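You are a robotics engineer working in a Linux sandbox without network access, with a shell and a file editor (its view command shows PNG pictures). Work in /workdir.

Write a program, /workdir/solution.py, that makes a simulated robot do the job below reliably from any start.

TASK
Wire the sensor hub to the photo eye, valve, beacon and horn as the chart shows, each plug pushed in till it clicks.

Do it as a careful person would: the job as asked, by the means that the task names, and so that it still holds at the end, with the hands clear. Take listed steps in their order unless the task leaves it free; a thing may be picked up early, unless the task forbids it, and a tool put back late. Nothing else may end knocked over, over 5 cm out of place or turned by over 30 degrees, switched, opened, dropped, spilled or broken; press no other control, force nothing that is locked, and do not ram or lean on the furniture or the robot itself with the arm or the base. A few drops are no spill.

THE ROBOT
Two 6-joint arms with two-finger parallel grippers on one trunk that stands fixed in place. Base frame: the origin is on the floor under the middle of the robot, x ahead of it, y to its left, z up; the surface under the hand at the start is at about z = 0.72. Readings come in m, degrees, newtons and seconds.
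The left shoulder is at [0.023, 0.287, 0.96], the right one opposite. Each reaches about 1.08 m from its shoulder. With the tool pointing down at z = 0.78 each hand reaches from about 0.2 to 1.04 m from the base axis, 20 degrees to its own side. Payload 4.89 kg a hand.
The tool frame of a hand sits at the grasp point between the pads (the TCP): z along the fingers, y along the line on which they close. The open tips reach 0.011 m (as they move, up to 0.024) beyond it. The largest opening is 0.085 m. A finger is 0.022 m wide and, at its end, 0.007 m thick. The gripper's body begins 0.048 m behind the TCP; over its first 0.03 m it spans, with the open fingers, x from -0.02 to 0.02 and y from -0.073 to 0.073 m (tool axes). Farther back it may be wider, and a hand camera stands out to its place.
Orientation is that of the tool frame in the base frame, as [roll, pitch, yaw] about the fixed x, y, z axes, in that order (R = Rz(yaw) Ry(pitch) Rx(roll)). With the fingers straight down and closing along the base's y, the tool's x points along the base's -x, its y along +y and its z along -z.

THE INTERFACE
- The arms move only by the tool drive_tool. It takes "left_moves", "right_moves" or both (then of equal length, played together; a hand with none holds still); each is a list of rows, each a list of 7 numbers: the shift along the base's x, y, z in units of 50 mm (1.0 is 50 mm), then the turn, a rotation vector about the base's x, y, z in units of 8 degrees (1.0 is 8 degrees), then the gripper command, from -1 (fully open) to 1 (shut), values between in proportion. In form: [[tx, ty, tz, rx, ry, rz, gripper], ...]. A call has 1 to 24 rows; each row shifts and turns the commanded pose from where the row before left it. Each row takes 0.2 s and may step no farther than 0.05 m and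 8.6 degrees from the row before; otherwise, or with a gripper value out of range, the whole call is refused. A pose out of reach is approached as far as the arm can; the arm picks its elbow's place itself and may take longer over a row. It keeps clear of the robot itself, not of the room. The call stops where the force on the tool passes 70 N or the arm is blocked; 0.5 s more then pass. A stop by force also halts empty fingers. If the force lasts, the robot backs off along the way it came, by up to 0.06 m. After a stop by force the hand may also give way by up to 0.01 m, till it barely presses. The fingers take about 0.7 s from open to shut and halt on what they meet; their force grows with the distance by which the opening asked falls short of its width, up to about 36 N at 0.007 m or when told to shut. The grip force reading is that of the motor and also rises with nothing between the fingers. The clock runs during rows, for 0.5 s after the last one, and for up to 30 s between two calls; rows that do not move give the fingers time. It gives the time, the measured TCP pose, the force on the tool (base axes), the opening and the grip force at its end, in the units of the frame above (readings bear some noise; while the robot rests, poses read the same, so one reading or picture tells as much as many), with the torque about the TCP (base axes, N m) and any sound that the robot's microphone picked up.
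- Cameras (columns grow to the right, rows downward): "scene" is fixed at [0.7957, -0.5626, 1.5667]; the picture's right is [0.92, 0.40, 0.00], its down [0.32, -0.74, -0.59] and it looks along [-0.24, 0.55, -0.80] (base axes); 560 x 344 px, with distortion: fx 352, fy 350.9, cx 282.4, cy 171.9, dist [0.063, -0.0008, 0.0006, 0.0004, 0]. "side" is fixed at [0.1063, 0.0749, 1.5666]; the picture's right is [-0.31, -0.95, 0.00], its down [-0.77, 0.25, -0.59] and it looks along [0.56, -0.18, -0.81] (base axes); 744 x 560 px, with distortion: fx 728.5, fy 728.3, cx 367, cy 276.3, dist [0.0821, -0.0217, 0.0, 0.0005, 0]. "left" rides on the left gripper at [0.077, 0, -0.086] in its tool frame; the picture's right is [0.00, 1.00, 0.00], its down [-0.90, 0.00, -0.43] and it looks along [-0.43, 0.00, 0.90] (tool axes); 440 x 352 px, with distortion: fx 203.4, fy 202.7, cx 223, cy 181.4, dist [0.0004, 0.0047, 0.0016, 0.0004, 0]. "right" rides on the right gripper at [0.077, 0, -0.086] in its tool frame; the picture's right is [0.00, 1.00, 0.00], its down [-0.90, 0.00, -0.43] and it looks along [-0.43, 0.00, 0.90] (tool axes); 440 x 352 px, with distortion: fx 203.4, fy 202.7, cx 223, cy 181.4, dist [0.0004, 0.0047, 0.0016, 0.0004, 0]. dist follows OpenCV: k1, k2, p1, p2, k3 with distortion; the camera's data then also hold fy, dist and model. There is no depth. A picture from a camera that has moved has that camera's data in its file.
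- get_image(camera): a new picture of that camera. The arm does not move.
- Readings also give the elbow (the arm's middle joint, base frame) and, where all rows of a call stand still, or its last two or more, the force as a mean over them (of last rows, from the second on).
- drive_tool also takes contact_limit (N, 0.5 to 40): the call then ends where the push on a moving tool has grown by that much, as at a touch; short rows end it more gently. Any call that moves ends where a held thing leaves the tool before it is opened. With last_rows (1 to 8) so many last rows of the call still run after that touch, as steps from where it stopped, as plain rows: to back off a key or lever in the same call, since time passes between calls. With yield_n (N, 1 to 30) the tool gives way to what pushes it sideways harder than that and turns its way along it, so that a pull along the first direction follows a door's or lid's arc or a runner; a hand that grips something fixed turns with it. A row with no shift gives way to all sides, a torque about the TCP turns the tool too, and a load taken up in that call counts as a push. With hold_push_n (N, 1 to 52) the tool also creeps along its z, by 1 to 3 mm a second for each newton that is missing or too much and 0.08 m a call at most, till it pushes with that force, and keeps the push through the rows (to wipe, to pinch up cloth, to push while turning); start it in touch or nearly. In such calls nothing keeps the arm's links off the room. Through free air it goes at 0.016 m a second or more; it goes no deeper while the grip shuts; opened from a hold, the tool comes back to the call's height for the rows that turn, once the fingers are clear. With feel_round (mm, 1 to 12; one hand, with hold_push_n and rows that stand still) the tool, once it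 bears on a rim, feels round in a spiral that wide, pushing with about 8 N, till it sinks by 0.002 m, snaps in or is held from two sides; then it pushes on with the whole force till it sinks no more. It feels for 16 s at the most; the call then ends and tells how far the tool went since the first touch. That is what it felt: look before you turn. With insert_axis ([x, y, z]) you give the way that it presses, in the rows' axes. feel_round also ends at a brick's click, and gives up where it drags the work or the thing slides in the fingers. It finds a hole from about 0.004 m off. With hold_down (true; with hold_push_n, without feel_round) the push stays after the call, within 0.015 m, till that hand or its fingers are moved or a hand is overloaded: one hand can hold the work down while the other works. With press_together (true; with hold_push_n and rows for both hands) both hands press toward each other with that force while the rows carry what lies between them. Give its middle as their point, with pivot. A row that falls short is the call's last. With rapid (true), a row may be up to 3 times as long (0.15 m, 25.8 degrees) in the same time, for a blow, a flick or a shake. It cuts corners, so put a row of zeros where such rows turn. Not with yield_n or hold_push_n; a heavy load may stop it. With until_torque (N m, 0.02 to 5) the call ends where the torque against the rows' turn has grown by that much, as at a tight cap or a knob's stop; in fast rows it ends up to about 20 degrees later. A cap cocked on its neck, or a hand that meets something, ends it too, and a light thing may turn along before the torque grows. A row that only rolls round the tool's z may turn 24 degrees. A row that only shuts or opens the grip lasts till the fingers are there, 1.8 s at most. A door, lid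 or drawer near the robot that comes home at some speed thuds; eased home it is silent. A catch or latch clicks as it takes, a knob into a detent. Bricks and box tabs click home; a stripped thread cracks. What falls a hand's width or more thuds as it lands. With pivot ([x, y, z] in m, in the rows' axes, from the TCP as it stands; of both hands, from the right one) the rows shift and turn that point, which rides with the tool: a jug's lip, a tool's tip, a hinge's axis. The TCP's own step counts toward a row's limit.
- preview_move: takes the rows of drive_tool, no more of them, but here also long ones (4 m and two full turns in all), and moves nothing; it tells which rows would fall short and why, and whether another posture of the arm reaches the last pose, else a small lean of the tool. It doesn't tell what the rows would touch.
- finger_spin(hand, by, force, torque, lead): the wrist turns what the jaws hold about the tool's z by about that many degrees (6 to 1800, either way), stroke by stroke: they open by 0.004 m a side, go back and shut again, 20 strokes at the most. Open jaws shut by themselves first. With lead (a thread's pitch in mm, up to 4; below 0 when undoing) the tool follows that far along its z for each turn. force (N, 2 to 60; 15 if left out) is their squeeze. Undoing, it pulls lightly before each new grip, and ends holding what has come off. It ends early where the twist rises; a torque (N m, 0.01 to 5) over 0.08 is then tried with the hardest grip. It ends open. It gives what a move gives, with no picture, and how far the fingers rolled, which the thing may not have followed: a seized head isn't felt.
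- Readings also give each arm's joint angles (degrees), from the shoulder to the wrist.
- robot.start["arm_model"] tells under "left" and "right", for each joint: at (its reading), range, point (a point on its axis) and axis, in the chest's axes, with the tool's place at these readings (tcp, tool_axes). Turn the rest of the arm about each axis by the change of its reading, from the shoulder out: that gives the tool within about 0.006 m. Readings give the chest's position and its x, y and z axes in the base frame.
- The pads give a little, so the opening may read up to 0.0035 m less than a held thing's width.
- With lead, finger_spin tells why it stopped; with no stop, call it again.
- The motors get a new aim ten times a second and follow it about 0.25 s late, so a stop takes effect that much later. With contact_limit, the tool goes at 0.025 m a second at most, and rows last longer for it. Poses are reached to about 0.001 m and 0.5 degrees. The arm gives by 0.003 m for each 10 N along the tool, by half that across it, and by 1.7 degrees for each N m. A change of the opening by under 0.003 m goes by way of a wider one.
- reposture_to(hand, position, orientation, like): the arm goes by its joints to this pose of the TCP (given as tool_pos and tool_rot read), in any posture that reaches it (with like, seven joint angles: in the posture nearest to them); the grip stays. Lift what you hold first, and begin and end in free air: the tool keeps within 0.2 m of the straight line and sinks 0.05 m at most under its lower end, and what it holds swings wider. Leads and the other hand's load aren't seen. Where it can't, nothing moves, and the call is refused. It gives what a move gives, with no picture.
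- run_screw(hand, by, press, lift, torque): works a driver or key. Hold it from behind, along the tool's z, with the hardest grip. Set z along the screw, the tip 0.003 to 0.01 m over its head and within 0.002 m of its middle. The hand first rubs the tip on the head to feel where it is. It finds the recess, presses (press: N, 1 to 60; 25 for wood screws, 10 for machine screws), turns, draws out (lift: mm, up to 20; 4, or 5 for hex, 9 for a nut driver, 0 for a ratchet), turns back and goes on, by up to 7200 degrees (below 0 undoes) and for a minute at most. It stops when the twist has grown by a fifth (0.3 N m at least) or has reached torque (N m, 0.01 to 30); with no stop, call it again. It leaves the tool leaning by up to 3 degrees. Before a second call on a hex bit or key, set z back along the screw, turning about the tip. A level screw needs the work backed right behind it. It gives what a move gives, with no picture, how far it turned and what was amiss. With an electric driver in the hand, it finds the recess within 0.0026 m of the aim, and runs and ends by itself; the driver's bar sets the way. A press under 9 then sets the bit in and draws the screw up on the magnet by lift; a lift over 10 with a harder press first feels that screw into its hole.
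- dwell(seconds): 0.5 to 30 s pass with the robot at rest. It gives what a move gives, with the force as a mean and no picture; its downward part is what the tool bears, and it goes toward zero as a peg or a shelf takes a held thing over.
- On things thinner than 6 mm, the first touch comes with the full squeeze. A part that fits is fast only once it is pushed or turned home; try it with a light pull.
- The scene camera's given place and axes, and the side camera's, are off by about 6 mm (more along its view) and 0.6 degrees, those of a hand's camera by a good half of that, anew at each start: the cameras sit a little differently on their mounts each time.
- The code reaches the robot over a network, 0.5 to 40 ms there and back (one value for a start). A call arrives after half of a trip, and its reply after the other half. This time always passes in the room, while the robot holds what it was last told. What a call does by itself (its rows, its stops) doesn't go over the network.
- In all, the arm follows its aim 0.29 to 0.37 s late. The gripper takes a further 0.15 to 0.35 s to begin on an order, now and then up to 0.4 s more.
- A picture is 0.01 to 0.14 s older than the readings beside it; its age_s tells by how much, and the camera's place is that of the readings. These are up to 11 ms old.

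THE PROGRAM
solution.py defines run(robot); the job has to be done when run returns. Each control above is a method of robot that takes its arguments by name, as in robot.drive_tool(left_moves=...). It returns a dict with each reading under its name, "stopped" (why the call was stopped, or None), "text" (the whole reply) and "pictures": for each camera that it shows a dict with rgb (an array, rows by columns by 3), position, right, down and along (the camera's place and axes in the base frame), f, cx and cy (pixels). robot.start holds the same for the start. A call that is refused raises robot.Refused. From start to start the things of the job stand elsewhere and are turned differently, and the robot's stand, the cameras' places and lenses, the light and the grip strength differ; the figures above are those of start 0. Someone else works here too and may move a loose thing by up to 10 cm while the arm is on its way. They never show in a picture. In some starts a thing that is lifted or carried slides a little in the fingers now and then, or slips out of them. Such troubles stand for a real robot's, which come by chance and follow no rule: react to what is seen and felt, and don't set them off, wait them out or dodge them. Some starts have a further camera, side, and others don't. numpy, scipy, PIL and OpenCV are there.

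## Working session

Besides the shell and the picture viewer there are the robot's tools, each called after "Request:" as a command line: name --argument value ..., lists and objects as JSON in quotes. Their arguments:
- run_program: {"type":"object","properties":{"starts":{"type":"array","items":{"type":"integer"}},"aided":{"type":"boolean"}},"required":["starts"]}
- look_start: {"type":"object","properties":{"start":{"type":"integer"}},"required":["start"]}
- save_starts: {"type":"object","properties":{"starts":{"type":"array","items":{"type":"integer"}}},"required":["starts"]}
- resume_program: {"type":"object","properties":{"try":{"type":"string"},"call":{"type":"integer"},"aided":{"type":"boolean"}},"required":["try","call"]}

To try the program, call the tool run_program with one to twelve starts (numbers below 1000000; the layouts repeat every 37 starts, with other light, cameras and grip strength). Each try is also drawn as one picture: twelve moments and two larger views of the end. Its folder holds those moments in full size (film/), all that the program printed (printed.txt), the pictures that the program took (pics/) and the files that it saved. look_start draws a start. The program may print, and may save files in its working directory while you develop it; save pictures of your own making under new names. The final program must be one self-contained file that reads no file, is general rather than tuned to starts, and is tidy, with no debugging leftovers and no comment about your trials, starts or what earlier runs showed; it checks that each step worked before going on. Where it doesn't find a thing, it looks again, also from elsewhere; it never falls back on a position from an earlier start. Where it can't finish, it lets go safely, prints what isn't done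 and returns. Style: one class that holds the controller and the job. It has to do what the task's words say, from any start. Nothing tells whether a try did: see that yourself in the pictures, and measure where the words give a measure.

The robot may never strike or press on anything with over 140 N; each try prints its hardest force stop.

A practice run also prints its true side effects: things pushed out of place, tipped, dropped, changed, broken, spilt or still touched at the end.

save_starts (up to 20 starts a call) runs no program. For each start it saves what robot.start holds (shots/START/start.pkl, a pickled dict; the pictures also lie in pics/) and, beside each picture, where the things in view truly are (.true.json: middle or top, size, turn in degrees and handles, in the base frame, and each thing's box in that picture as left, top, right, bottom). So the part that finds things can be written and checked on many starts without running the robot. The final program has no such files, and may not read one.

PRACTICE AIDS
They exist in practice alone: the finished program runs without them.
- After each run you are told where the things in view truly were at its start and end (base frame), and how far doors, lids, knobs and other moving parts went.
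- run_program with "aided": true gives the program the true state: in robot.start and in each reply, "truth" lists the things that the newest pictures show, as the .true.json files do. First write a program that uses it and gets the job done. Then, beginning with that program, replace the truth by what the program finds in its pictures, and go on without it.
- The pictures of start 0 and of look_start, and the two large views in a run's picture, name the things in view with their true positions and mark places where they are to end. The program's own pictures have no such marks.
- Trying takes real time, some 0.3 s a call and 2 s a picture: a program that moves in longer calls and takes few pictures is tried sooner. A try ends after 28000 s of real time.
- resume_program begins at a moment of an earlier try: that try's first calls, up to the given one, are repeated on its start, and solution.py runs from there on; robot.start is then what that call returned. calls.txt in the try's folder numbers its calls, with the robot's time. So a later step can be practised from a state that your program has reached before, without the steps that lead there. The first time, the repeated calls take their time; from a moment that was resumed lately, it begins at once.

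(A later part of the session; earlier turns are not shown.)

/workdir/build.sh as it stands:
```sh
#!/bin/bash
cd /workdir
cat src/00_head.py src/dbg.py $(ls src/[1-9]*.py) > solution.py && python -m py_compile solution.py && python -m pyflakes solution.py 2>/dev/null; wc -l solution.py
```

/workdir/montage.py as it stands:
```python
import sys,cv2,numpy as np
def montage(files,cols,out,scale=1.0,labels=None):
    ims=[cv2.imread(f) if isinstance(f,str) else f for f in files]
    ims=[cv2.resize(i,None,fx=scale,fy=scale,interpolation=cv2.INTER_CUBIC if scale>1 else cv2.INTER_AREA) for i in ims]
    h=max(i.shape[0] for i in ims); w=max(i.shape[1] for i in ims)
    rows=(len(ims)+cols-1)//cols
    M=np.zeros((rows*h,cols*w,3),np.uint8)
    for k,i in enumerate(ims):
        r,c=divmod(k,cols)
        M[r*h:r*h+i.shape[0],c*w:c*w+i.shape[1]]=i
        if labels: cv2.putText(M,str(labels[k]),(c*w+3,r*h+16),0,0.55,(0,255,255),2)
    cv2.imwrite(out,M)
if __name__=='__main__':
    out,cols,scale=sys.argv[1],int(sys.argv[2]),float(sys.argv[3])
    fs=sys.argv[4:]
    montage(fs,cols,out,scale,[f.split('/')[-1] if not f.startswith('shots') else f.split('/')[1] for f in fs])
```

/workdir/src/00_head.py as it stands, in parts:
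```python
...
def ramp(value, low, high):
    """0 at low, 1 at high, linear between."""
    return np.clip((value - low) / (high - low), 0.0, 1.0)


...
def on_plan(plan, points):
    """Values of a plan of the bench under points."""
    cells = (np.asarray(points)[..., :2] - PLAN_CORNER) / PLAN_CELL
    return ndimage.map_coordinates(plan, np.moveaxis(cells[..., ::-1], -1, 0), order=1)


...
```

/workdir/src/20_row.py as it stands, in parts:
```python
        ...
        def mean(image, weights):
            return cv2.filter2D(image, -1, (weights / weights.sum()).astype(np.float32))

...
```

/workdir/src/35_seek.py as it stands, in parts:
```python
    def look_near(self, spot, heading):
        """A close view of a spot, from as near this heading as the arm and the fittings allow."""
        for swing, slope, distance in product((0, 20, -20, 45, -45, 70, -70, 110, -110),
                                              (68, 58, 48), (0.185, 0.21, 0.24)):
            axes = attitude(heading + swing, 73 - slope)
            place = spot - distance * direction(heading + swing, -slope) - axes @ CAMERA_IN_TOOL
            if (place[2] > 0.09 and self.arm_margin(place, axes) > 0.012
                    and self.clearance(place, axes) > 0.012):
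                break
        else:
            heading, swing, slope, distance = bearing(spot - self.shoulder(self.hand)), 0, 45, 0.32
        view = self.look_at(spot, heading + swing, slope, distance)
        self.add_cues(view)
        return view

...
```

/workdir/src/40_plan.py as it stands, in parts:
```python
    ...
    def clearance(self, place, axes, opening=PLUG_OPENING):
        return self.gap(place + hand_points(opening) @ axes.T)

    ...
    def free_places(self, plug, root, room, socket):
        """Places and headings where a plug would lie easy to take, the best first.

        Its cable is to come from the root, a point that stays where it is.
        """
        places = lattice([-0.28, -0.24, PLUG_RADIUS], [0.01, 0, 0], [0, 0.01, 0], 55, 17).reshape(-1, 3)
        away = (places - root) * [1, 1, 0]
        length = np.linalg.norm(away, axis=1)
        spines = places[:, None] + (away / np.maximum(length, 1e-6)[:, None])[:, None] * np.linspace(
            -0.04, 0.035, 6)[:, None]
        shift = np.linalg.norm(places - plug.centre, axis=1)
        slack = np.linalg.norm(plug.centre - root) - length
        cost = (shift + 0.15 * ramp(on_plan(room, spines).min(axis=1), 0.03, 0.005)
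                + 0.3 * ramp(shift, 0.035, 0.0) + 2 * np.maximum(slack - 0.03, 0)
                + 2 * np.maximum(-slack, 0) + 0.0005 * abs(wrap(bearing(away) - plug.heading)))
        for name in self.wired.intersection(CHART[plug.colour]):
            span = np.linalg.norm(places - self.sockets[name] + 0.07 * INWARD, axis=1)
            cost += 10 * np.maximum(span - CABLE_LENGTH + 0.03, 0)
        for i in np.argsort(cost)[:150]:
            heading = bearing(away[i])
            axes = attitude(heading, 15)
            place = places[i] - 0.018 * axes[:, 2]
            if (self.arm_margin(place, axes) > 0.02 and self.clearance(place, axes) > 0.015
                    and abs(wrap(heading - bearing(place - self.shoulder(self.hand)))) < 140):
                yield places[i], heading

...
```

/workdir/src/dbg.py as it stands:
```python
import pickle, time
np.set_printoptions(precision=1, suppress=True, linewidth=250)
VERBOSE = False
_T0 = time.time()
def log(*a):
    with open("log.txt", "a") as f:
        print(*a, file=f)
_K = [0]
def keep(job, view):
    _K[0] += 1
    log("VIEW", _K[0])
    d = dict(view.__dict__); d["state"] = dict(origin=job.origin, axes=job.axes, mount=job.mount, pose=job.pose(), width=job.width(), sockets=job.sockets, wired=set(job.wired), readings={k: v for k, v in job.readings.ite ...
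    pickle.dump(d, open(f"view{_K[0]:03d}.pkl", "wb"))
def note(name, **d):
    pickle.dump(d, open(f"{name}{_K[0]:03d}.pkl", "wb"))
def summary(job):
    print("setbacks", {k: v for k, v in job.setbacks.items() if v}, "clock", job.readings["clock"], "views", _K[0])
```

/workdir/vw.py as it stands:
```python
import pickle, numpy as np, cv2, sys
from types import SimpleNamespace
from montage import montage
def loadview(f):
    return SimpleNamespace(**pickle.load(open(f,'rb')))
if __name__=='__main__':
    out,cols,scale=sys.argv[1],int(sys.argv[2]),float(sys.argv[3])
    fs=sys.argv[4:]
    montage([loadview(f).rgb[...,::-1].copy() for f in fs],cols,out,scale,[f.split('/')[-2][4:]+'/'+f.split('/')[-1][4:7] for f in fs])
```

View /workdir/v/a.png

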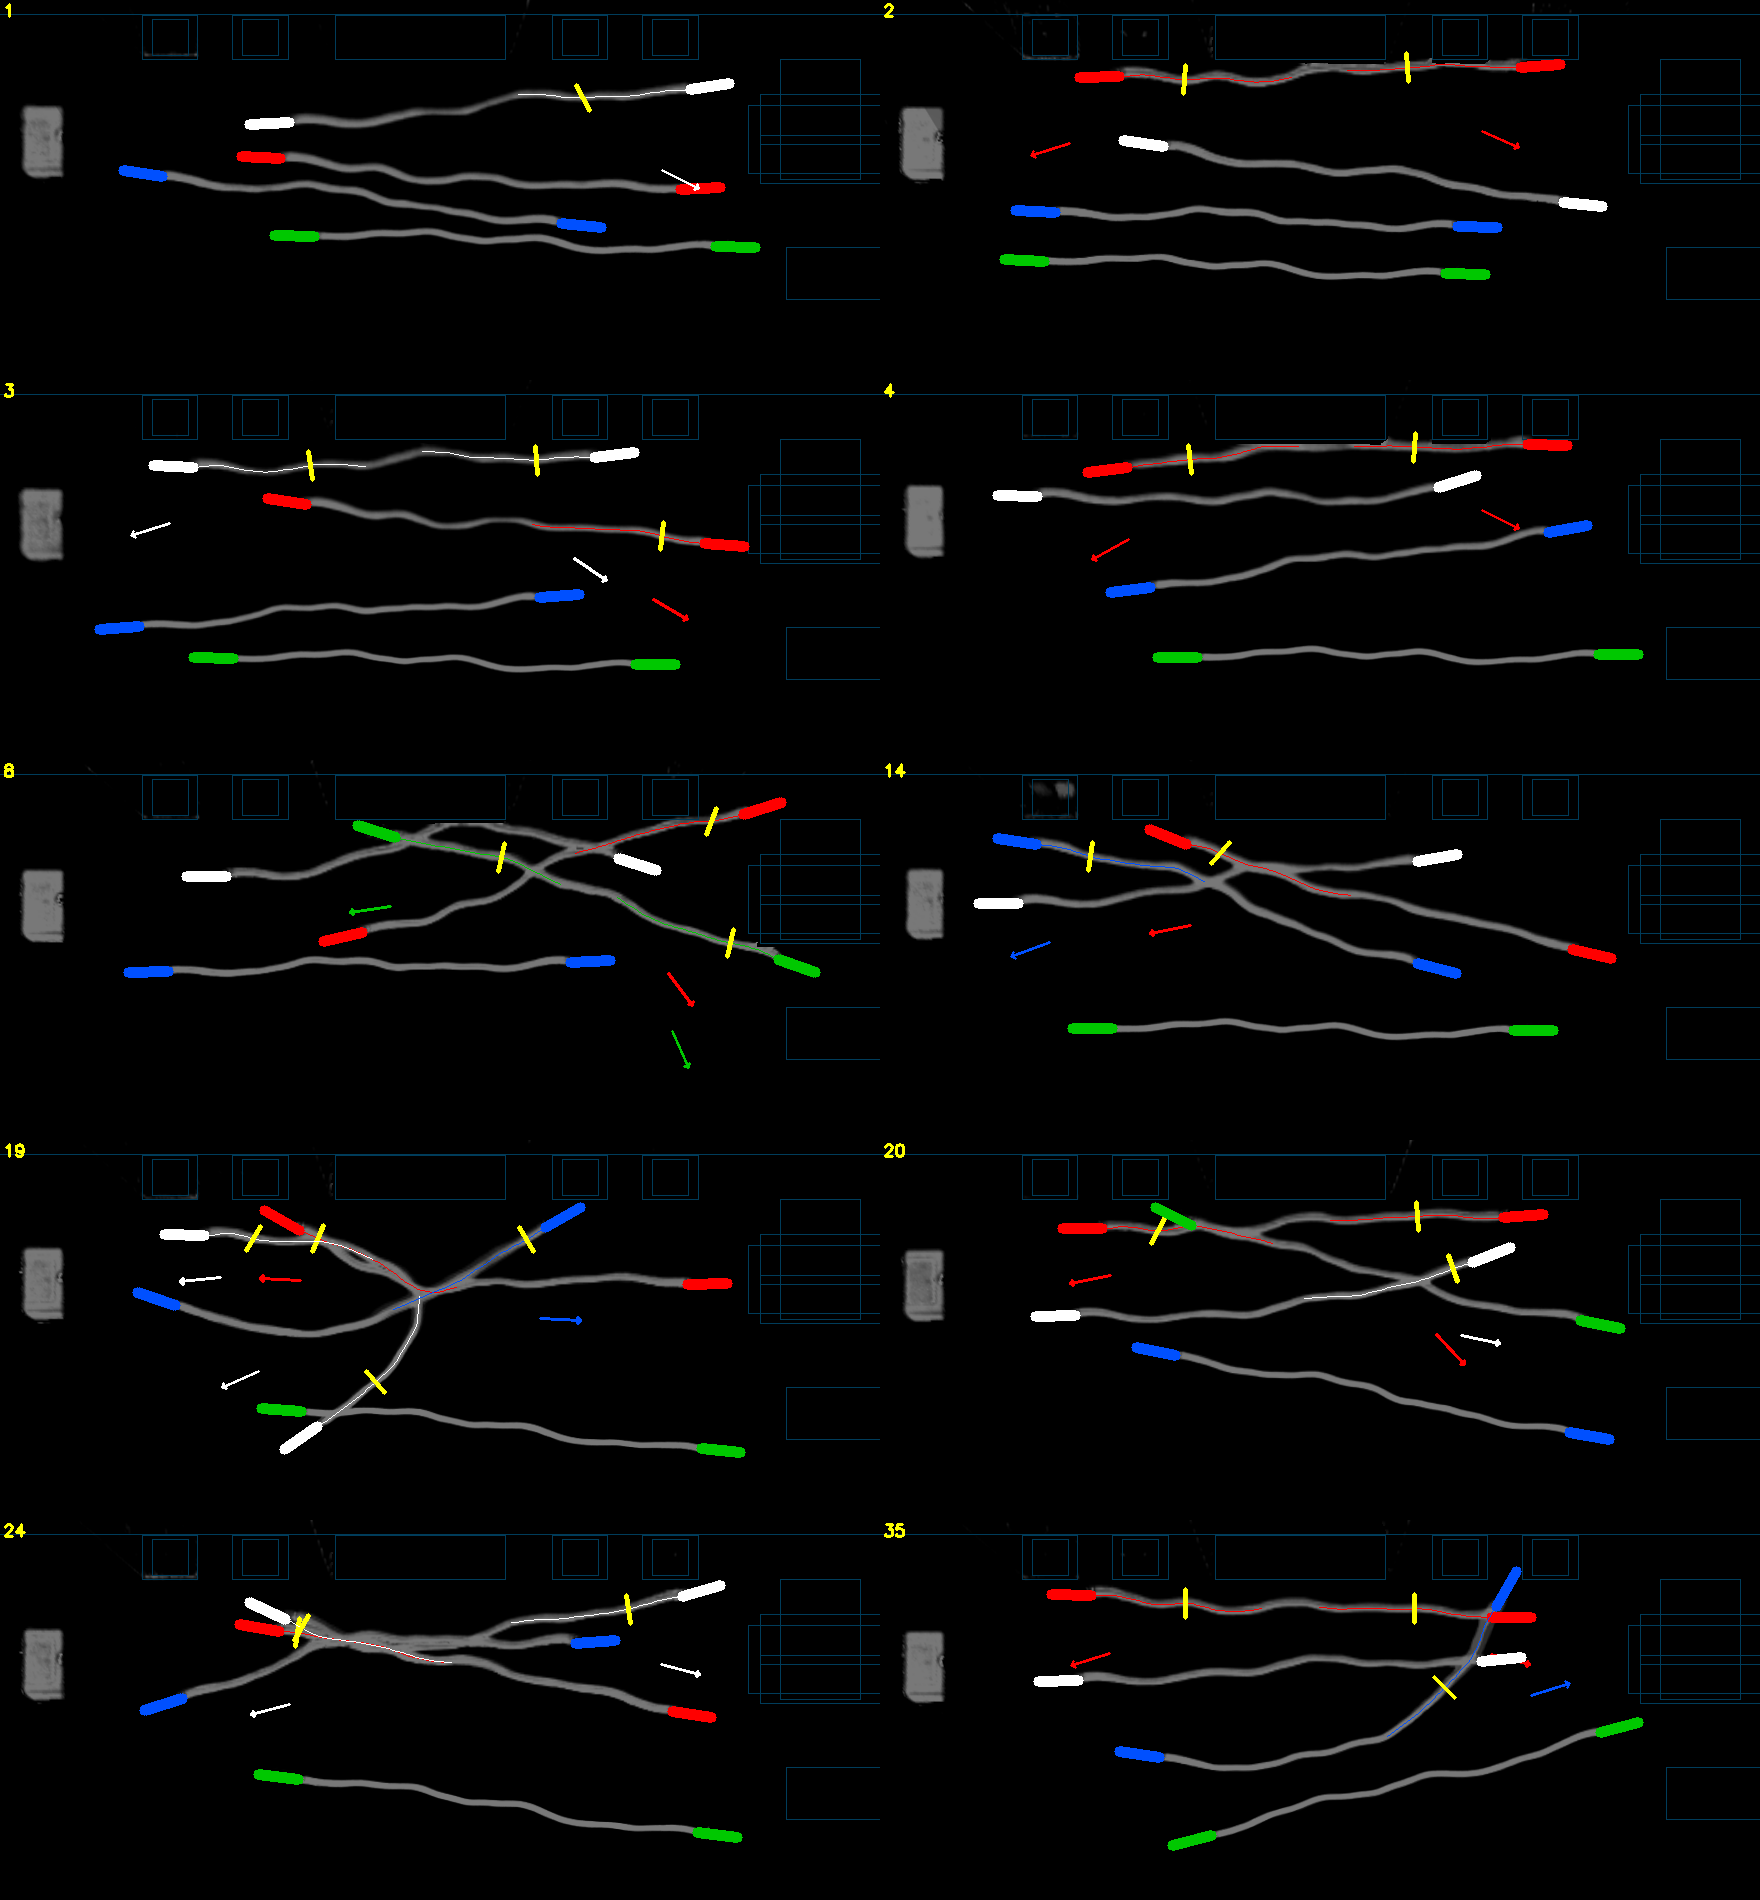

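```bash
cd /workdir && python - <<'EOF'
s=open('src/40_plan.py').read()
s=s.replace('''0.15 * ramp(on_plan(room, spines).min(axis=1), 0.03, 0.005)
                + 0.3 * ramp(shift, 0.035, 0.0) + 2 * np.maximum(slack - 0.03, 0)
                + 2 * np.maximum(-slack, 0) + 0.0005 *''','''0.2 * ramp(on_plan(room, spines), 0.028, 0.0).mean(axis=1)
                + 0.1 * ramp(on_plan(room, spines).min(axis=1), 0.022, 0.005)
                + 0.3 * ramp(shift, 0.035, 0.0) + 0.4 * np.maximum(slack - 0.02, 0)
                + 2 * np.maximum(-slack, 0) + 0.001 *''')
s=s.replace("self.clearance(place, axes) > 0.015","self.clearance(place, axes) > 0.012").replace("np.argsort(cost)[:150]","np.argsort(cost)[:400]")
open('src/40_plan.py','w').write(s)
EOF
./build.sh
```

```text
1121 solution.py
```

Request:
run_program --starts '[2,32]'

```text
start 2: the program ran to its end; ended at 919 s after 481 calls; force stops 0; side effects: none; picture: runs/009_start2/film.png
truly, at the start (base frame, m): lead with red plugs middle [0.794, 0.058, 0.723]; red plug middle [0.631, 0.213, 0.727], turned -124.0 degrees; red plug middle [0.956, -0.097, 0.727], turned -137.0 degrees; lead with green plugs middle [0.603, -0.026, 0.723]; green plug middle [0.756, -0.19, 0.727], turned 54.0 degrees; green plug middle [0.448, 0.137, 0.727], turned -127.0 degrees; lead with white plugs middle [0.752, -0.044, 0.723]; white plug middle [0.616, 0.135, 0.727], turned 32.0 degrees; white plug middle [0.887, -0.224, 0.727], turned 174.0 degrees; lead with blue plugs middle [0.645, 0.0, 0.723]; blue plug middle [0.797, -0.165, 0.727], turned 44.0 degrees; blue plug middle [0.491, 0.164, 0.727], turned 42.0 degrees
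truly, at the end (base frame, m): lead with red plugs middle [0.731, -0.04, 0.734]; red plug middle [0.732, 0.113, 0.75], turned 140.0 degrees; red plug middle [0.889, -0.044, 0.75], turned -46.0 degrees; lead with green plugs middle [0.625, 0.079, 0.738]; green plug middle [0.762, 0.083, 0.75], turned 173.0 degrees; green plug middle [0.6, 0.246, 0.75], turned 143.0 degrees; lead with white plugs middle [0.752, -0.093, 0.73]; white plug middle [0.79, 0.054, 0.751], turned -37.0 degrees; white plug middle [0.905, -0.206, 0.727], turned 85.0 degrees; lead with blue plugs middle [0.666, 0.025, 0.735]; blue plug middle [0.82, 0.024, 0.75], turned 135.0 degrees; blue plug middle [0.663, 0.182, 0.75], turned 143.0 degrees
Not done: no plug in horn.
setbacks {'eye': 1, 'valve': 2, 'port 1': 1, 'port 3': 4, 'beacon': 1.25, 'horn': 4.75} clock 918.8 views 140

start 32: the program ran to its end; ended at 926 s after 475 calls; force stops 0; side effects: none; picture: runs/009_start32/film.png
truly, at the start (base frame, m): lead with red plugs middle [0.745, -0.053, 0.723]; red plug middle [0.577, 0.096, 0.727], turned -121.0 degrees; red plug middle [0.913, -0.203, 0.727], turned -136.0 degrees; lead with green plugs middle [0.669, -0.094, 0.723]; green plug middle [0.839, -0.24, 0.727], turned 60.0 degrees; green plug middle [0.498, 0.052, 0.727], turned -120.0 degrees; lead with white plugs middle [0.686, 0.07, 0.723]; white plug middle [0.51, 0.21, 0.727], turned 46.0 degrees; white plug middle [0.861, -0.071, 0.727], turned -167.0 degrees; lead with blue plugs middle [0.614, 0.013, 0.723]; blue plug middle [0.768, -0.151, 0.727], turned 44.0 degrees; blue plug middle [0.46, 0.177, 0.727], turned 42.0 degrees; wiring chart middle [0.958, 0.187, 0.853], turned -29.0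 degrees
truly, at the end (base frame, m): lead with red plugs middle [0.732, -0.041, 0.735]; red plug middle [0.732, 0.113, 0.75], turned 135.0 degrees; red plug middle [0.889, -0.044, 0.75], turned -46.0 degrees; lead with green plugs middle [0.614, 0.081, 0.736]; green plug middle [0.762, 0.083, 0.75], turned -42.0 degrees; green plug middle [0.599, 0.245, 0.75], turned 126.0 degrees; lead with white plugs middle [0.742, -0.091, 0.727]; white plug middle [0.734, 0.043, 0.733], turned 75.0 degrees; white plug middle [0.914, -0.204, 0.727], turned -104.0 degrees; lead with blue plugs middle [0.667, 0.024, 0.739]; blue plug middle [0.82, 0.024, 0.75], turned -44.0 degrees; blue plug middle [0.663, 0.182, 0.751], turned 132.0 degrees
Not done: no plug in port 3, horn.
setbacks {'valve': 3, 'port 1': 1.5, 'port 3': 4, 'port 4': 1.25, 'beacon': 1, 'horn': 3.5} clock 926.0 views 136
```

```bash
cd /workdir && grep -v '^VIEW' runs/009_start2/log.txt | cut -c1-210 | sed -n 14,150p
```

```text
fit 28 0.061449668270878596 [787.4  80.8 720.2] [ 1.4 -0.1 -5.2 -0.9 -6.7 -7.1]
drive 22.4 [-174.8  -37.2  128.7] [-0.6  0.6  0.5] 0.0217  
drive 25.1 [-173.  -164.8  258.2] [-0.4 -0.6  0.4] 0.0217  
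drive 27.8 [ 172.3 -161.2  255.4] [ 0.6  0.4 -0.7] 0.0217  
survey [('red', [-199.0, -18.0], 183, 0.81), ('red', [239.0, -7.0], -4, 0.75), ('green', [-276.0, -201.0], 179, 0.9), ('green', [165.0, -215.0], -2, 0.9), ('white', [283.0, -145.0], 354, 0.86), ('white', [-157.
TASK red beacon [239.2  -6.7   7. ]
drive 32.1 [231.2 -18.5 124.9] [ 0.5 -0.2 -0.7] 0.0217  
drive 35.6 [203.7  -2.6 118.1] [ 0.  -0.1 -0.1] 0.0217  
drive 37.8 [204.6 -10.1 118.8] [ 0.1 -0.8  0. ] 0.0217  
drive 41.6 [ 168.9 -162.4  256.6] [-0.2  0.8 -0.7] 0.0217  
drive 44.4 [-169.8 -160.3  253.7] [0.1 0.5 0.1] 0.0217  
survey [('red', [-201.0, -17.0], 182, 0.77), ('red', [239.0, -7.0], -2, 0.76), ('green', [-276.0, -201.0], 178, 0.91), ('green', [165.0, -215.0], -2, 0.9), ('white', [283.0, -145.0], 354, 0.86), ('white', [-157
TASK red port 1 [-200.8  -16.9    7. ]
drive 48.5 [-202.9  -15.   125.7] [-0.2 -0.4  0.2] 0.0217  
drive 52.1 [-206.1  -15.2  123.6] [ 0.1  0.6 -0.8] 0.0217  
inspect red [-201.   -17.7    7.6] 182.2 6.3 0.85 [-200.6  -17.7    7.2]
draw_out [-116.1  -20.4    0. ] 176 0 85 to [-250. -100.    7.] -161
drive 54.7 [-206.1  -15.2  123.7] [-1.  -0.7 -0.1] 0.0141  
drive 56.4 [-117.3  -20.8   78.3] [ 0.2  0.4 -0.7] 0.0141  
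drive 58.5 [-116.4  -19.6   43.9] [-0.1 -0.7  1.1] 0.0141  
drive 60.9 [-116.2  -19.9   25.9] [-0.1 -0.8 -0.7] 0.0141 stopped in row 8 (right hand): the force on the tool changed by as muc 
drive 62.4 [-116.2  -19.9   26.2] [ 0.1 -0.1  0.4] 0.0037  
drive 65.9 [-108.4  -20.6   86.3] [-0.4 -0.8 -0.1] 0.0037  
drive 71.2 [-200.9  -82.6   86. ] [-0.6 -1.2  0.4] 0.0037  
drive 74.5 [-171.5  -73.7   38.2] [1.1 0.5 1.8] 0.0037 stopped in row 7 (right hand): the force on the tool changed by as muc 
drive 76.0 [-172.   -73.8   38.3] [-0.5  0.1  0.5] 0.0143  
drive 77.2 [-171.8  -75.8  117.5] [0.4 0.2 0.2] 0.0143  
SETBACK port 1
drive 81.8 [-171.6 -161.5  259.1] [ 0.  -0.4 -0.6] 0.0143  
drive 84.5 [ 168.  -162.1  260.7] [ 0.4  0.6 -0.4] 0.0143  
survey [('red', [-255.0, -92.0], 200, 0.82), ('red', [177.0, -10.0], 9, 0.66), ('green', [-276.0, -201.0], 178, 0.9), ('green', [165.0, -215.0], -2, 0.88), ('white', [283.0, -144.0], 353, 0.85), ('white', [-156
TASK white horn [ 282.7 -144.3    7. ]
drive 88.8 [ 291.2 -134.1   96.9] [ 1.   0.3 -0.2] 0.0143  
drive 92.5 [ 298.1 -143.8  101.1] [ 0.1  0.4 -0.3] 0.0143  
inspect white [ 283.3 -144.2    7.8] 352.4 -0.6 0.91 [ 283.3 -144.2    8.7]
drive 94.5 [ 298.1 -143.8  101.3] [ 0.4 -0.2 -0.2] 0.0224  
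drive 95.6 [ 282.8 -142.1   81. ] [-0.6  0.6 -0.3] 0.0224  
drive 97.7 [ 282.9 -141.9   45.9] [-0.1  0.6  0.1] 0.0224  
drive 99.8 [ 281.7 -144.8   25.2] [ 0.4 -0.8 -0.3] 0.0224  
take -0.3 [-0.7  0.  17.5] 2.43742167938464 0
drive 101.1 [ 282.8 -144.3   25.5] [ 0.8 -0.6  0.5] 0.0142  
held [-0.2 -0.4  0.1] [ 0. -0.  0.] 0.0
drive 104.5 [ 282.7 -144.4   89.9] [ 0.4 -0.1 -0.1] 0.0142  
drive 110.0 [241.5 -58.7  64.4] [-0.4 -0.6  0.9] 0.0142  
drive 112.2 [241.9 -37.8  45.8] [ 0.  -0.3  0. ] 0.0142  
held [0.1 4.5 3.6] [0.  0.2 0.1] 0.1
drive 113.8 [243.1 -57.9  47.1] [-0.1 -0.2 -0.1] 0.0142  
drive 116.2 [ 241.  -101.1   54.7] [-0.1 -0.  -0.3] 0.0142  
drive 117.9 [ 240.3 -101.1   32.3] [-0.3  0.1 -0.2] 0.0142  
drive 119.2 [ 240.3 -101.2   32.4] [ 0.  -1.  -0.7] 0.0216  
drive 120.5 [ 229.6 -102.1  120.4] [-0.2 -0.5  1. ] 0.0216  
SETBACK horn
drive 123.2 [ 169.3 -163.3  257.4] [-0.2 -0.4  0.6] 0.0216  
drive 125.9 [-172.  -158.7  257.8] [-0.7 -0.  -0.3] 0.0216  
survey [('red', [-255.0, -92.0], 199, 0.84), ('red', [177.0, -10.0], 10, 0.67), ('green', [-276.0, -201.0], 178, 0.91), ('green', [165.0, -216.0], -2, 0.85), ('white', [313.0, -106.0], 25, 0.85), ('white', [-11
TASK red port 1 [-254.8  -92.     7. ]
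drive 130.6 [-263.2  -86.5   97.6] [ 0.  -0.4 -0.9] 0.0216  
drive 134.2 [-269.8  -95.4  100.9] [-0.4  0.2 -0.5] 0.0216  
inspect red [-255.5  -92.7    7.6] 199.5 4.4 0.88 [-255.1  -92.6    7.3]
drive 135.6 [-252.1  -91.3   80.9] [-0.1  0.3 -0.5] 0.0216  
drive 137.8 [-250.6  -91.6   45.1] [ 0.3  0.3 -0.7] 0.0216  
drive 139.8 [-252.8  -91.9   25.8] [ 0.1  0.1 -0.6] 0.0216  
take -0.1 [-0.4 -0.  18.4] 7.381244712114705 0
drive 141.1 [-252.8  -92.    25.7] [ 0.3 -0.6  0.5] 0.0146  
held [-3.2  1.3  5. ] [ 0. -0.  0.] 0.8
drive 144.6 [-253.9  -92.5   91.1] [-0.2 -0.6  1. ] 0.0146  
drive 153.9 [-63.6 -60.1  68.1] [ 0.1 -0.8 -0.7] 0.014  
drive 156.2 [-63.  -38.5  48.5] [-0.9 -0.1  0.3] 0.014  
held [-1.   0.8  3.3] [0. 0. 0.] 0.84
drive 159.3 [-62.5 -20.7  49.3] [ -1.6 -15.5   7.2] 0.014  ['heard: snap']
pushed [ 0.4 -0.4  1. ] heard: snap
drive 160.2 [-62.5 -20.7  49.3] [-1.3 -3.1  2.2] 0.014  
drive 162.0 [-62.5 -20.7  49.3] [-0.3  1.   0. ] 0.0218  
drive 163.3 [-61.4 -23.9 120. ] [ 0.1 -0.6 -0.2] 0.0218  
drive 165.6 [-172.8 -162.1  257.3] [-0.6  1.3  0. ] 0.0218  
drive 168.3 [ 173.1 -161.9  255.8] [0.6 0.  1.4] 0.0218  
survey [('red', [230.0, -25.0], 48, 0.74), ('green', [-276.0, -201.0], 179, 0.91), ('green', [165.0, -216.0], -2, 0.86), ('white', [313.0, -106.0], 25, 0.83), ('white', [-115.0, -110.0], 159, 0.83), ('blue', [-
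TASK red beacon [230.1 -24.9   7. ]
drive 172.6 [232.3 -41.9 125.4] [-0.6 -0.2 -1.3] 0.0218  
drive 176.3 [221.9 -33.5 120.4] [-0.1 -0.1  0.5] 0.0218  
inspect red [232.6 -22.9   7.1] 47.1 4.0 0.89 [232.4 -23.1   6.9]
draw_out [206.8 -50.6   0. ] 45 8 38 to [240. -80.   7.] 23
drive 178.2 [221.9 -33.5 120.4] [-0.4  0.4 -0.3] 0.0138  
drive 179.7 [197.8 -52.7  82.9] [-0.   0.1 -0.3] 0.0138  
drive 181.9 [206.5 -55.5  43.8] [-0.7 -0.4  1.1] 0.0138  
drive 184.2 [204.6 -53.4  25.4] [ 0.1 -0.1  0.2] 0.0138 stopped in row 7 (right hand): the force on the tool changed by as muc 
drive 185.4 [204.6 -53.5  25.5] [ 0.  -1.   0.4] 0.0038  
drive 190.0 [168.8 -89.8  68.1] [ 0.  -0.8 -0.6] 0.0038  
drive 192.8 [217.  -90.5  71.1] [ 0.4 -0.6 -0.7] 0.0038  
drive 195.3 [202.  -96.8  29.7] [ 0.7 -0.4  0. ] 0.0038  
drive 196.6 [201.9 -96.8  29.6] [0.2 0.5 0.9] 0.0138  
drive 197.8 [198.  -98.1 121. ] [-0.2 -0.1 -0.6] 0.0138  
drive 201.2 [ 170.4 -163.9  257.3] [ 0.1 -0.5 -1.2] 0.0138  
drive 203.9 [-171.  -160.5  254.5] [-0.6  0.1  0.8] 0.0138  
survey [('red', [239.0, -78.0], 36, 0.81), ('green', [-276.0, -201.0], 178, 0.9), ('green', [165.0, -215.0], -2, 0.85), ('white', [313.0, -106.0], 24, 0.85), ('white', [-113.0, -110.0], 157, 0.83), ('blue', [-2
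TASK red beacon [238.6 -77.6   7. ]
drive 209.0 [238.7 -63.3 103.8] [-0.4  0.2 -0.2] 0.0138  
drive 212.5 [248.8 -70.8  97.7] [ 0.3 -1.1  0.5] 0.0138  
inspect red [239.6 -76.9   6.5] 36.5 3.6 0.94 [239.4 -77.    6.7]
drive 214.1 [248.8 -70.8  97.8] [-0.7 -0.8  0.2] 0.0218  
drive 215.2 [236.  -79.8  81.9] [0.3 0.1 0.8] 0.0218  
drive 217.4 [238.4 -79.6  46.9] [ 0.1 -0.6  0.1] 0.0218  
drive 219.5 [238.2 -77.4  26.9] [ 0.4 -0.4 -0.2] 0.0218  
take 0.9 [ 0.9 -0.  20.4] 6.597920042261329 0
drive 220.8 [238.2 -77.4  26.9] [-1.1  0.5 -0.1] 0.0145  
held [ 1.2 -0.3 -1.9] [ 0. -0.  0.] 0.79
drive 224.1 [237.  -78.   91.4] [ 0.6 -0.1 -0.8] 0.0145  
drive 228.9 [156.1 -58.5  69.7] [-0.6 -0.   0.1] 0.0145  
drive 231.2 [155.7 -36.7  50.4] [ 1.1  0.1 -1.2] 0.0145  
held [-3.4  0.4  3.5] [-0.  0. -0.] 0.91
drive 234.3 [156.9 -20.7  51.3] [ -1.  -16.9   4. ] 0.0145  ['heard: snap']
pushed [ 0.4 -1.7  1.2] heard: snap
drive 235.2 [156.9 -20.8  51.3] [-2.1 -0.7  0.1] 0.0145  
drive 236.5 [158.1 -21.   51. ] [ 1.  -0.1  0.8] 0.022  
drive 237.8 [154.  -22.6 118.1] [ 0.3  0.1 -0.9] 0.022  
drive 240.1 [ 169.5 -163.1  258.7] [0.2 0.2 0. ] 0.022  
drive 242.9 [-168.  -163.5  257.9] [-0.   0.1 -0.1] 0.022  
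survey [('green', [-276.0, -201.0], 179, 0.9), ('green', [165.0, -216.0], -3, 0.81), ('white', [-114.0, -110.0], 158, 0.83), ('white', [313.0, -106.0], 24, 0.81), ('blue', [-266.0, -152.0], 182, 0.85), ('blue',
TASK white port 3 [-114.4 -110.5    7. ]
drive 246.5 [-118.6  -94.8  100.2] [-0.6  0.1 -0.5] 0.022  
drive 250.3 [-128.4 -106.7  100.5] [0. 0. 0.] 0.022  
drive 253.8 [-127.6 -118.    99. ] [ 0.4 -0.2  1. ] 0.022  
drive 259.0 [-168.6 -161.1  256.4] [ 0.4  0.2 -0.3] 0.022  
drive 261.8 [ 170.7 -164.7  257.8] [ 0.   0.  -0.3] 0.022  
survey [('green', [-276.0, -201.0], 178, 0.89), ('green', [165.0, -216.0], -3, 0.81), ('white', [313.0, -106.0], 25, 0.84), ('white', [-114.0, -110.0], 158, 0.82), ('blue', [-266.0, -152.0], 181, 0.87), ('blue'
TASK blue valve [-265.7 -152.1    7. ]
drive 267.1 [-273.4 -135.6   98.9] [-0.4 -0.1 -0.2] 0.022  
drive 270.8 [-282.2 -156.5   99.8] [-0.2 -0.5  0.1] 0.022  
drive 274.4 [-268.6 -166.2   99.6] [ 0.3 -0.6  0.6] 0.022  
inspect blue [-265.9 -152.6    7.8] 181.3 7.6 0.9 [-265.4 -152.6    7.6]
drive 277.6 [-259.9 -151.9   80.4] [-0.1 -0.8  0.1] 0.022  
drive 279.7 [-260.1 -152.    46.3] [-0.5 -1.3 -0.6] 0.022  
drive 281.8 [-263.  -151.1   26. ] [0.3 0.  0.1] 0.022  
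take -0.5 [ 0.4  0.  18.4] 10.57396398202976 0
drive 283.1 [-263.1 -151.1   26. ] [0.4 0.3 0. ] 0.0141  
held [-3.   1.4  4.8] [ 0. -0.  0.] 0.89
drive 286.5 [-262.5 -150.    91.1] [ 0.1 -0.4 -0.5] 0.0141  
```

View /workdir/runs/009_start2/film.png

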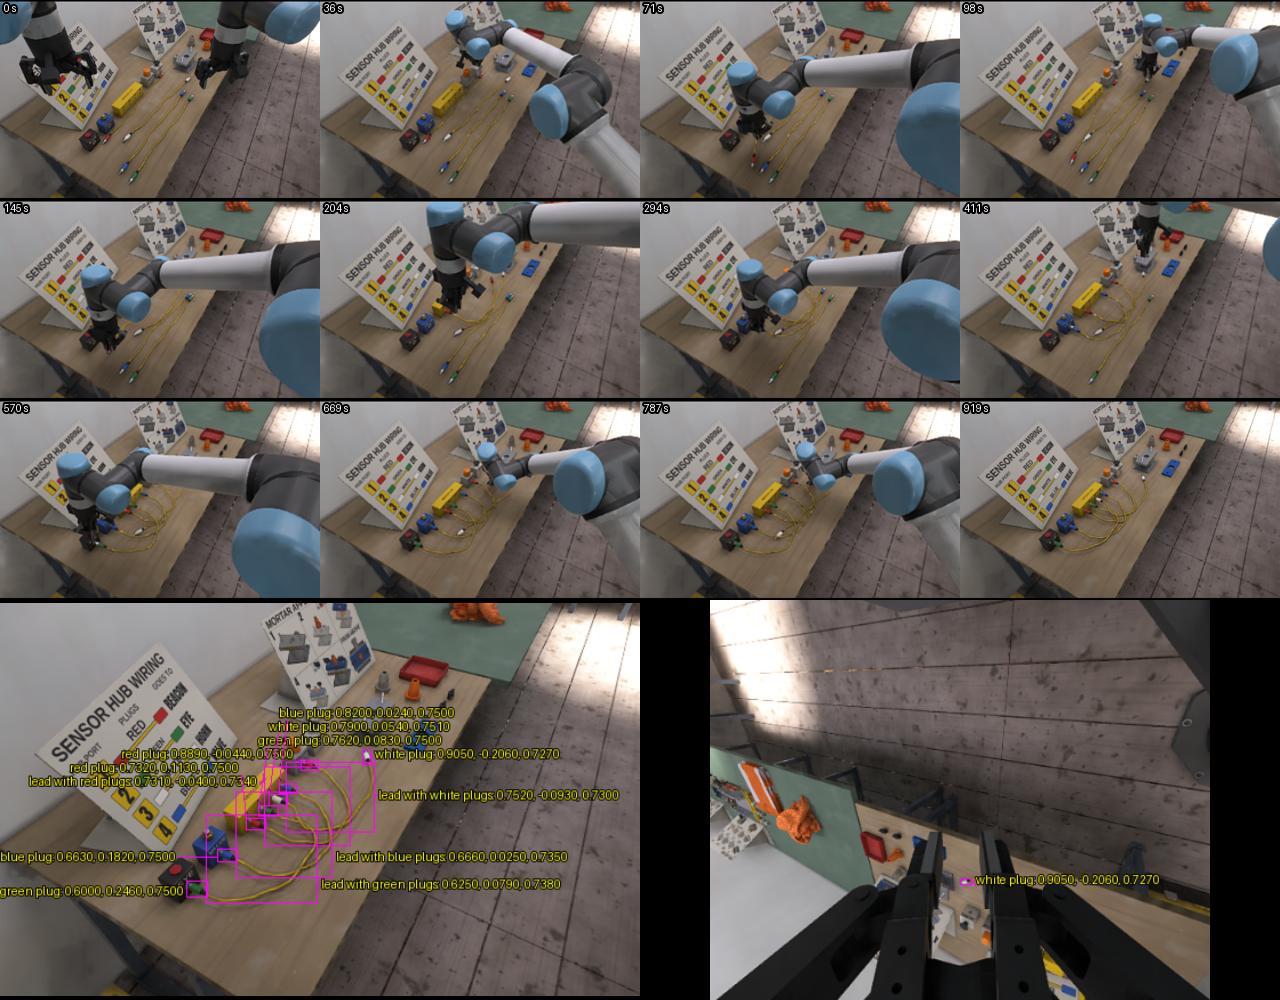

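```bash
cd /workdir && cat > ev.sh <<'EOF'
#!/bin/bash
# events of a run, with the last view number
awk '/^VIEW/{v=$2;next} /^drive/{ if ($0 ~ /stopped|heard|it sank|felt/) print "      " substr($0,1,150); next} /^(fit|match|survey)/{next} {print "v" v, $0}' /workdir/runs/$1/log.txt | cut -c1-170 | grep -v "${2:-zzzz}"
EOF
chmod +x ev.sh; ./ev.sh 009_start2 "drive\|take\|pushed" | head -120; ls -la --time-style=full-iso runs/009_start2 | awk '{print $7,$9}' | sort | sed -n '3p;$p'
```

```text
v8 TASK red beacon [239.2  -6.7   7. ]
v13 TASK red port 1 [-200.8  -16.9    7. ]
v15 inspect red [-201.   -17.7    7.6] 182.2 6.3 0.85 [-200.6  -17.7    7.2]
v15 draw_out [-116.1  -20.4    0. ] 176 0 85 to [-250. -100.    7.] -161
v15 SETBACK port 1
v17 TASK white horn [ 282.7 -144.3    7. ]
v19 inspect white [ 283.3 -144.2    7.8] 352.4 -0.6 0.91 [ 283.3 -144.2    8.7]
v20 held [-0.2 -0.4  0.1] [ 0. -0.  0.] 0.0
v21 held [0.1 4.5 3.6] [0.  0.2 0.1] 0.1
v21 SETBACK horn
v23 TASK red port 1 [-254.8  -92.     7. ]
v25 inspect red [-255.5  -92.7    7.6] 199.5 4.4 0.88 [-255.1  -92.6    7.3]
v26 held [-3.2  1.3  5. ] [ 0. -0.  0.] 0.8
v27 held [-1.   0.8  3.3] [0. 0. 0.] 0.84
v29 TASK red beacon [230.1 -24.9   7. ]
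v31 inspect red [232.6 -22.9   7.1] 47.1 4.0 0.89 [232.4 -23.1   6.9]
v31 draw_out [206.8 -50.6   0. ] 45 8 38 to [240. -80.   7.] 23
v33 TASK red beacon [238.6 -77.6   7. ]
v35 inspect red [239.6 -76.9   6.5] 36.5 3.6 0.94 [239.4 -77.    6.7]
v36 held [ 1.2 -0.3 -1.9] [ 0. -0.  0.] 0.79
v37 held [-3.4  0.4  3.5] [-0.  0. -0.] 0.91
v39 TASK white port 3 [-114.4 -110.5    7. ]
v44 TASK blue valve [-265.7 -152.1    7. ]
v47 inspect blue [-265.9 -152.6    7.8] 181.3 7.6 0.9 [-265.4 -152.6    7.6]
v48 held [-3.   1.4  4.8] [ 0. -0.  0.] 0.89
v49 held [-1.6  0.9  3.6] [-0.  0. -0.] 0.94
v49 SETBACK valve
v51 TASK blue port 4 [ 197.6 -164.6    7. ]
v53 inspect blue [ 198.1 -164.4    7.4] 20.7 3.1 0.88 [ 197.9 -164.4    7.5]
v54 held [ 2.6 -0.8 -2.8] [0.  0.1 0. ] 0.68
v55 held [-1.9  0.4  3.2] [-0. -0. -0.] 0.95
v57 TASK blue valve [-240.7 -116.8    7. ]
v59 inspect blue [-241.3 -116.4    7.6] 141.6 6.6 0.83 [-241.  -116.6    6.8]
v60 held [0.5 1.1 0.5] [ 0.  -0.   0.1] 0.93
v61 held [-2.7 -0.1  3.7] [-0. -0. -0.] 0.94
v61 SETBACK valve
v63 TASK blue valve [-158.3  -22.3    7. ]
v65 inspect blue [-158.9  -27.7   22.7] 92.3 17.7 0.89 [-158.9  -29.3   21.8]
v66 held [-0.6  0.7  2.1] [-0.  0. -0.] 0.0
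v67 held [-2.   0.3  4.6] [-0.  0. -0.] 0.84
v69 TASK white port 3 [-112.5 -110.8    7. ]
v74 TASK green eye [-276.2 -201.3    7. ]
v76 inspect green [-276.8 -201.2    7.5] 178.7 6.6 0.9 [-276.3 -201.2    7.2]
v77 held [-2.5  1.2  4.4] [ 0.  -0.   0.1] 0.9
v78 held [-2.1  0.3  4.3] [0. 0. 0.] 0.95
v78 SETBACK eye
v80 TASK green port 2 [  97.3 -215.2    7. ]
v82 inspect green [  97.9 -214.9    6.8] 356.2 2.9 0.9 [  97.7 -214.9    6.8]
v83 held [ 2.9 -0.  -3.7] [0.  0.  0.1] 0.76
v84 held [-1.5  0.7  2.2] [ 0. -0.  0.] 0.95
v86 TASK green eye [-246.4  -20.7    7. ]
v88 inspect green [-243.2  -27.    21.9] 102.6 15.2 0.89 [-242.9  -28.1   21.6]
v89 held [-1.2  0.7  2.2] [-0.  -0.  -0.1] 0.96
v90 held [-1.1  0.7  2.5] [-0.  -0.  -0.1] 0.96
v92 TASK white horn [ 313.4 -106.7    7. ]
v95 inspect white [ 313.7 -106.     8.8] 27.2 5.2 0.87 [ 313.6 -106.     8.9]
v95 draw_out [ 280.  -123.3    0. ] 27 0 38 to [260. -90.   7.] 26
v97 TASK white horn [258.4 -91.5   7. ]
v99 inspect white [258.8 -91.6   8. ] 25.2 1.2 0.92 [258.6 -91.8   8.6]
v100 held [ 2.3 -0.6 -2.2] [0. 0. 0.] 0.36
v101 held [1.  4.9 5. ] [0.1 0.3 0.2] 0.11
v101 SETBACK horn
v103 TASK white port 3 [-114.9 -119.     7. ]
v108 TASK white port 3 [-115.8 -119.3    7. ]
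v113 TASK white horn [ 313.1 -105.4    7. ]
v116 inspect white [ 314.  -105.9    7.7] 27.3 4.7 0.88 [ 313.9 -106.     7.8]
v116 draw_out [ 269.2 -129.1    0. ] 27 0 50 to [260. -90.   7.] 27
v118 TASK white horn [259.4 -92.1   7. ]
v120 inspect white [259.7 -92.2   7.1] 26.1 1.1 0.93 [259.6 -92.2   8. ]
v121 held [ 1.8 -0.1 -2.4] [0. 0. 0.] 0.43
v122 held [0.5 8.5 5.1] [0.1 0.4 0.3] 0.0
v122 SETBACK horn
v124 TASK white port 3 [-123.7 -119.     7. ]
v127 inspect white [-122.9 -119.5    8.1] 171.0 3.5 0.87 [-122.3 -119.6    8.2]
v128 held [0.6 0.5 2.6] [-0.  -0.  -0.1] 0.0
v129 held [ 4.3  1.1 11.5] [0.2 0.1 0.5] 0.62
v131 TASK white horn [309.3 -99.3   7. ]
v134 inspect white [309.6 -99.2   8.6] 23.8 5.8 0.87 [309.4 -99.2   8.8]
v134 draw_out [ 259.  -121.5    0. ] 24 0 56 to [ 260. -100.    7.] 23
v136 TASK white horn [246.9 -88.5   7. ]
v138 inspect white [247.  -88.7   8.2] 50.1 1.8 0.93 [246.8 -88.8   8.7]
v139 held [ 2.1  0.2 -1.8] [ 0.  -0.   0.1] 0.21
v140 held [-2.  -5.8  3.5] [ 0.  -0.3 -0.1] 0.07
v140 SETBACK horn
00:00:00.000000000 film.png
17:46:00.546044666 .
```

```bash
cd /workdir && python vw.py v/a.png 4 1.0 runs/009_start2/view0{09,10,11,14,15,18,19,20,21,26,27,28,42,43,44,47}.pkl
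```

```text
(no output)
```

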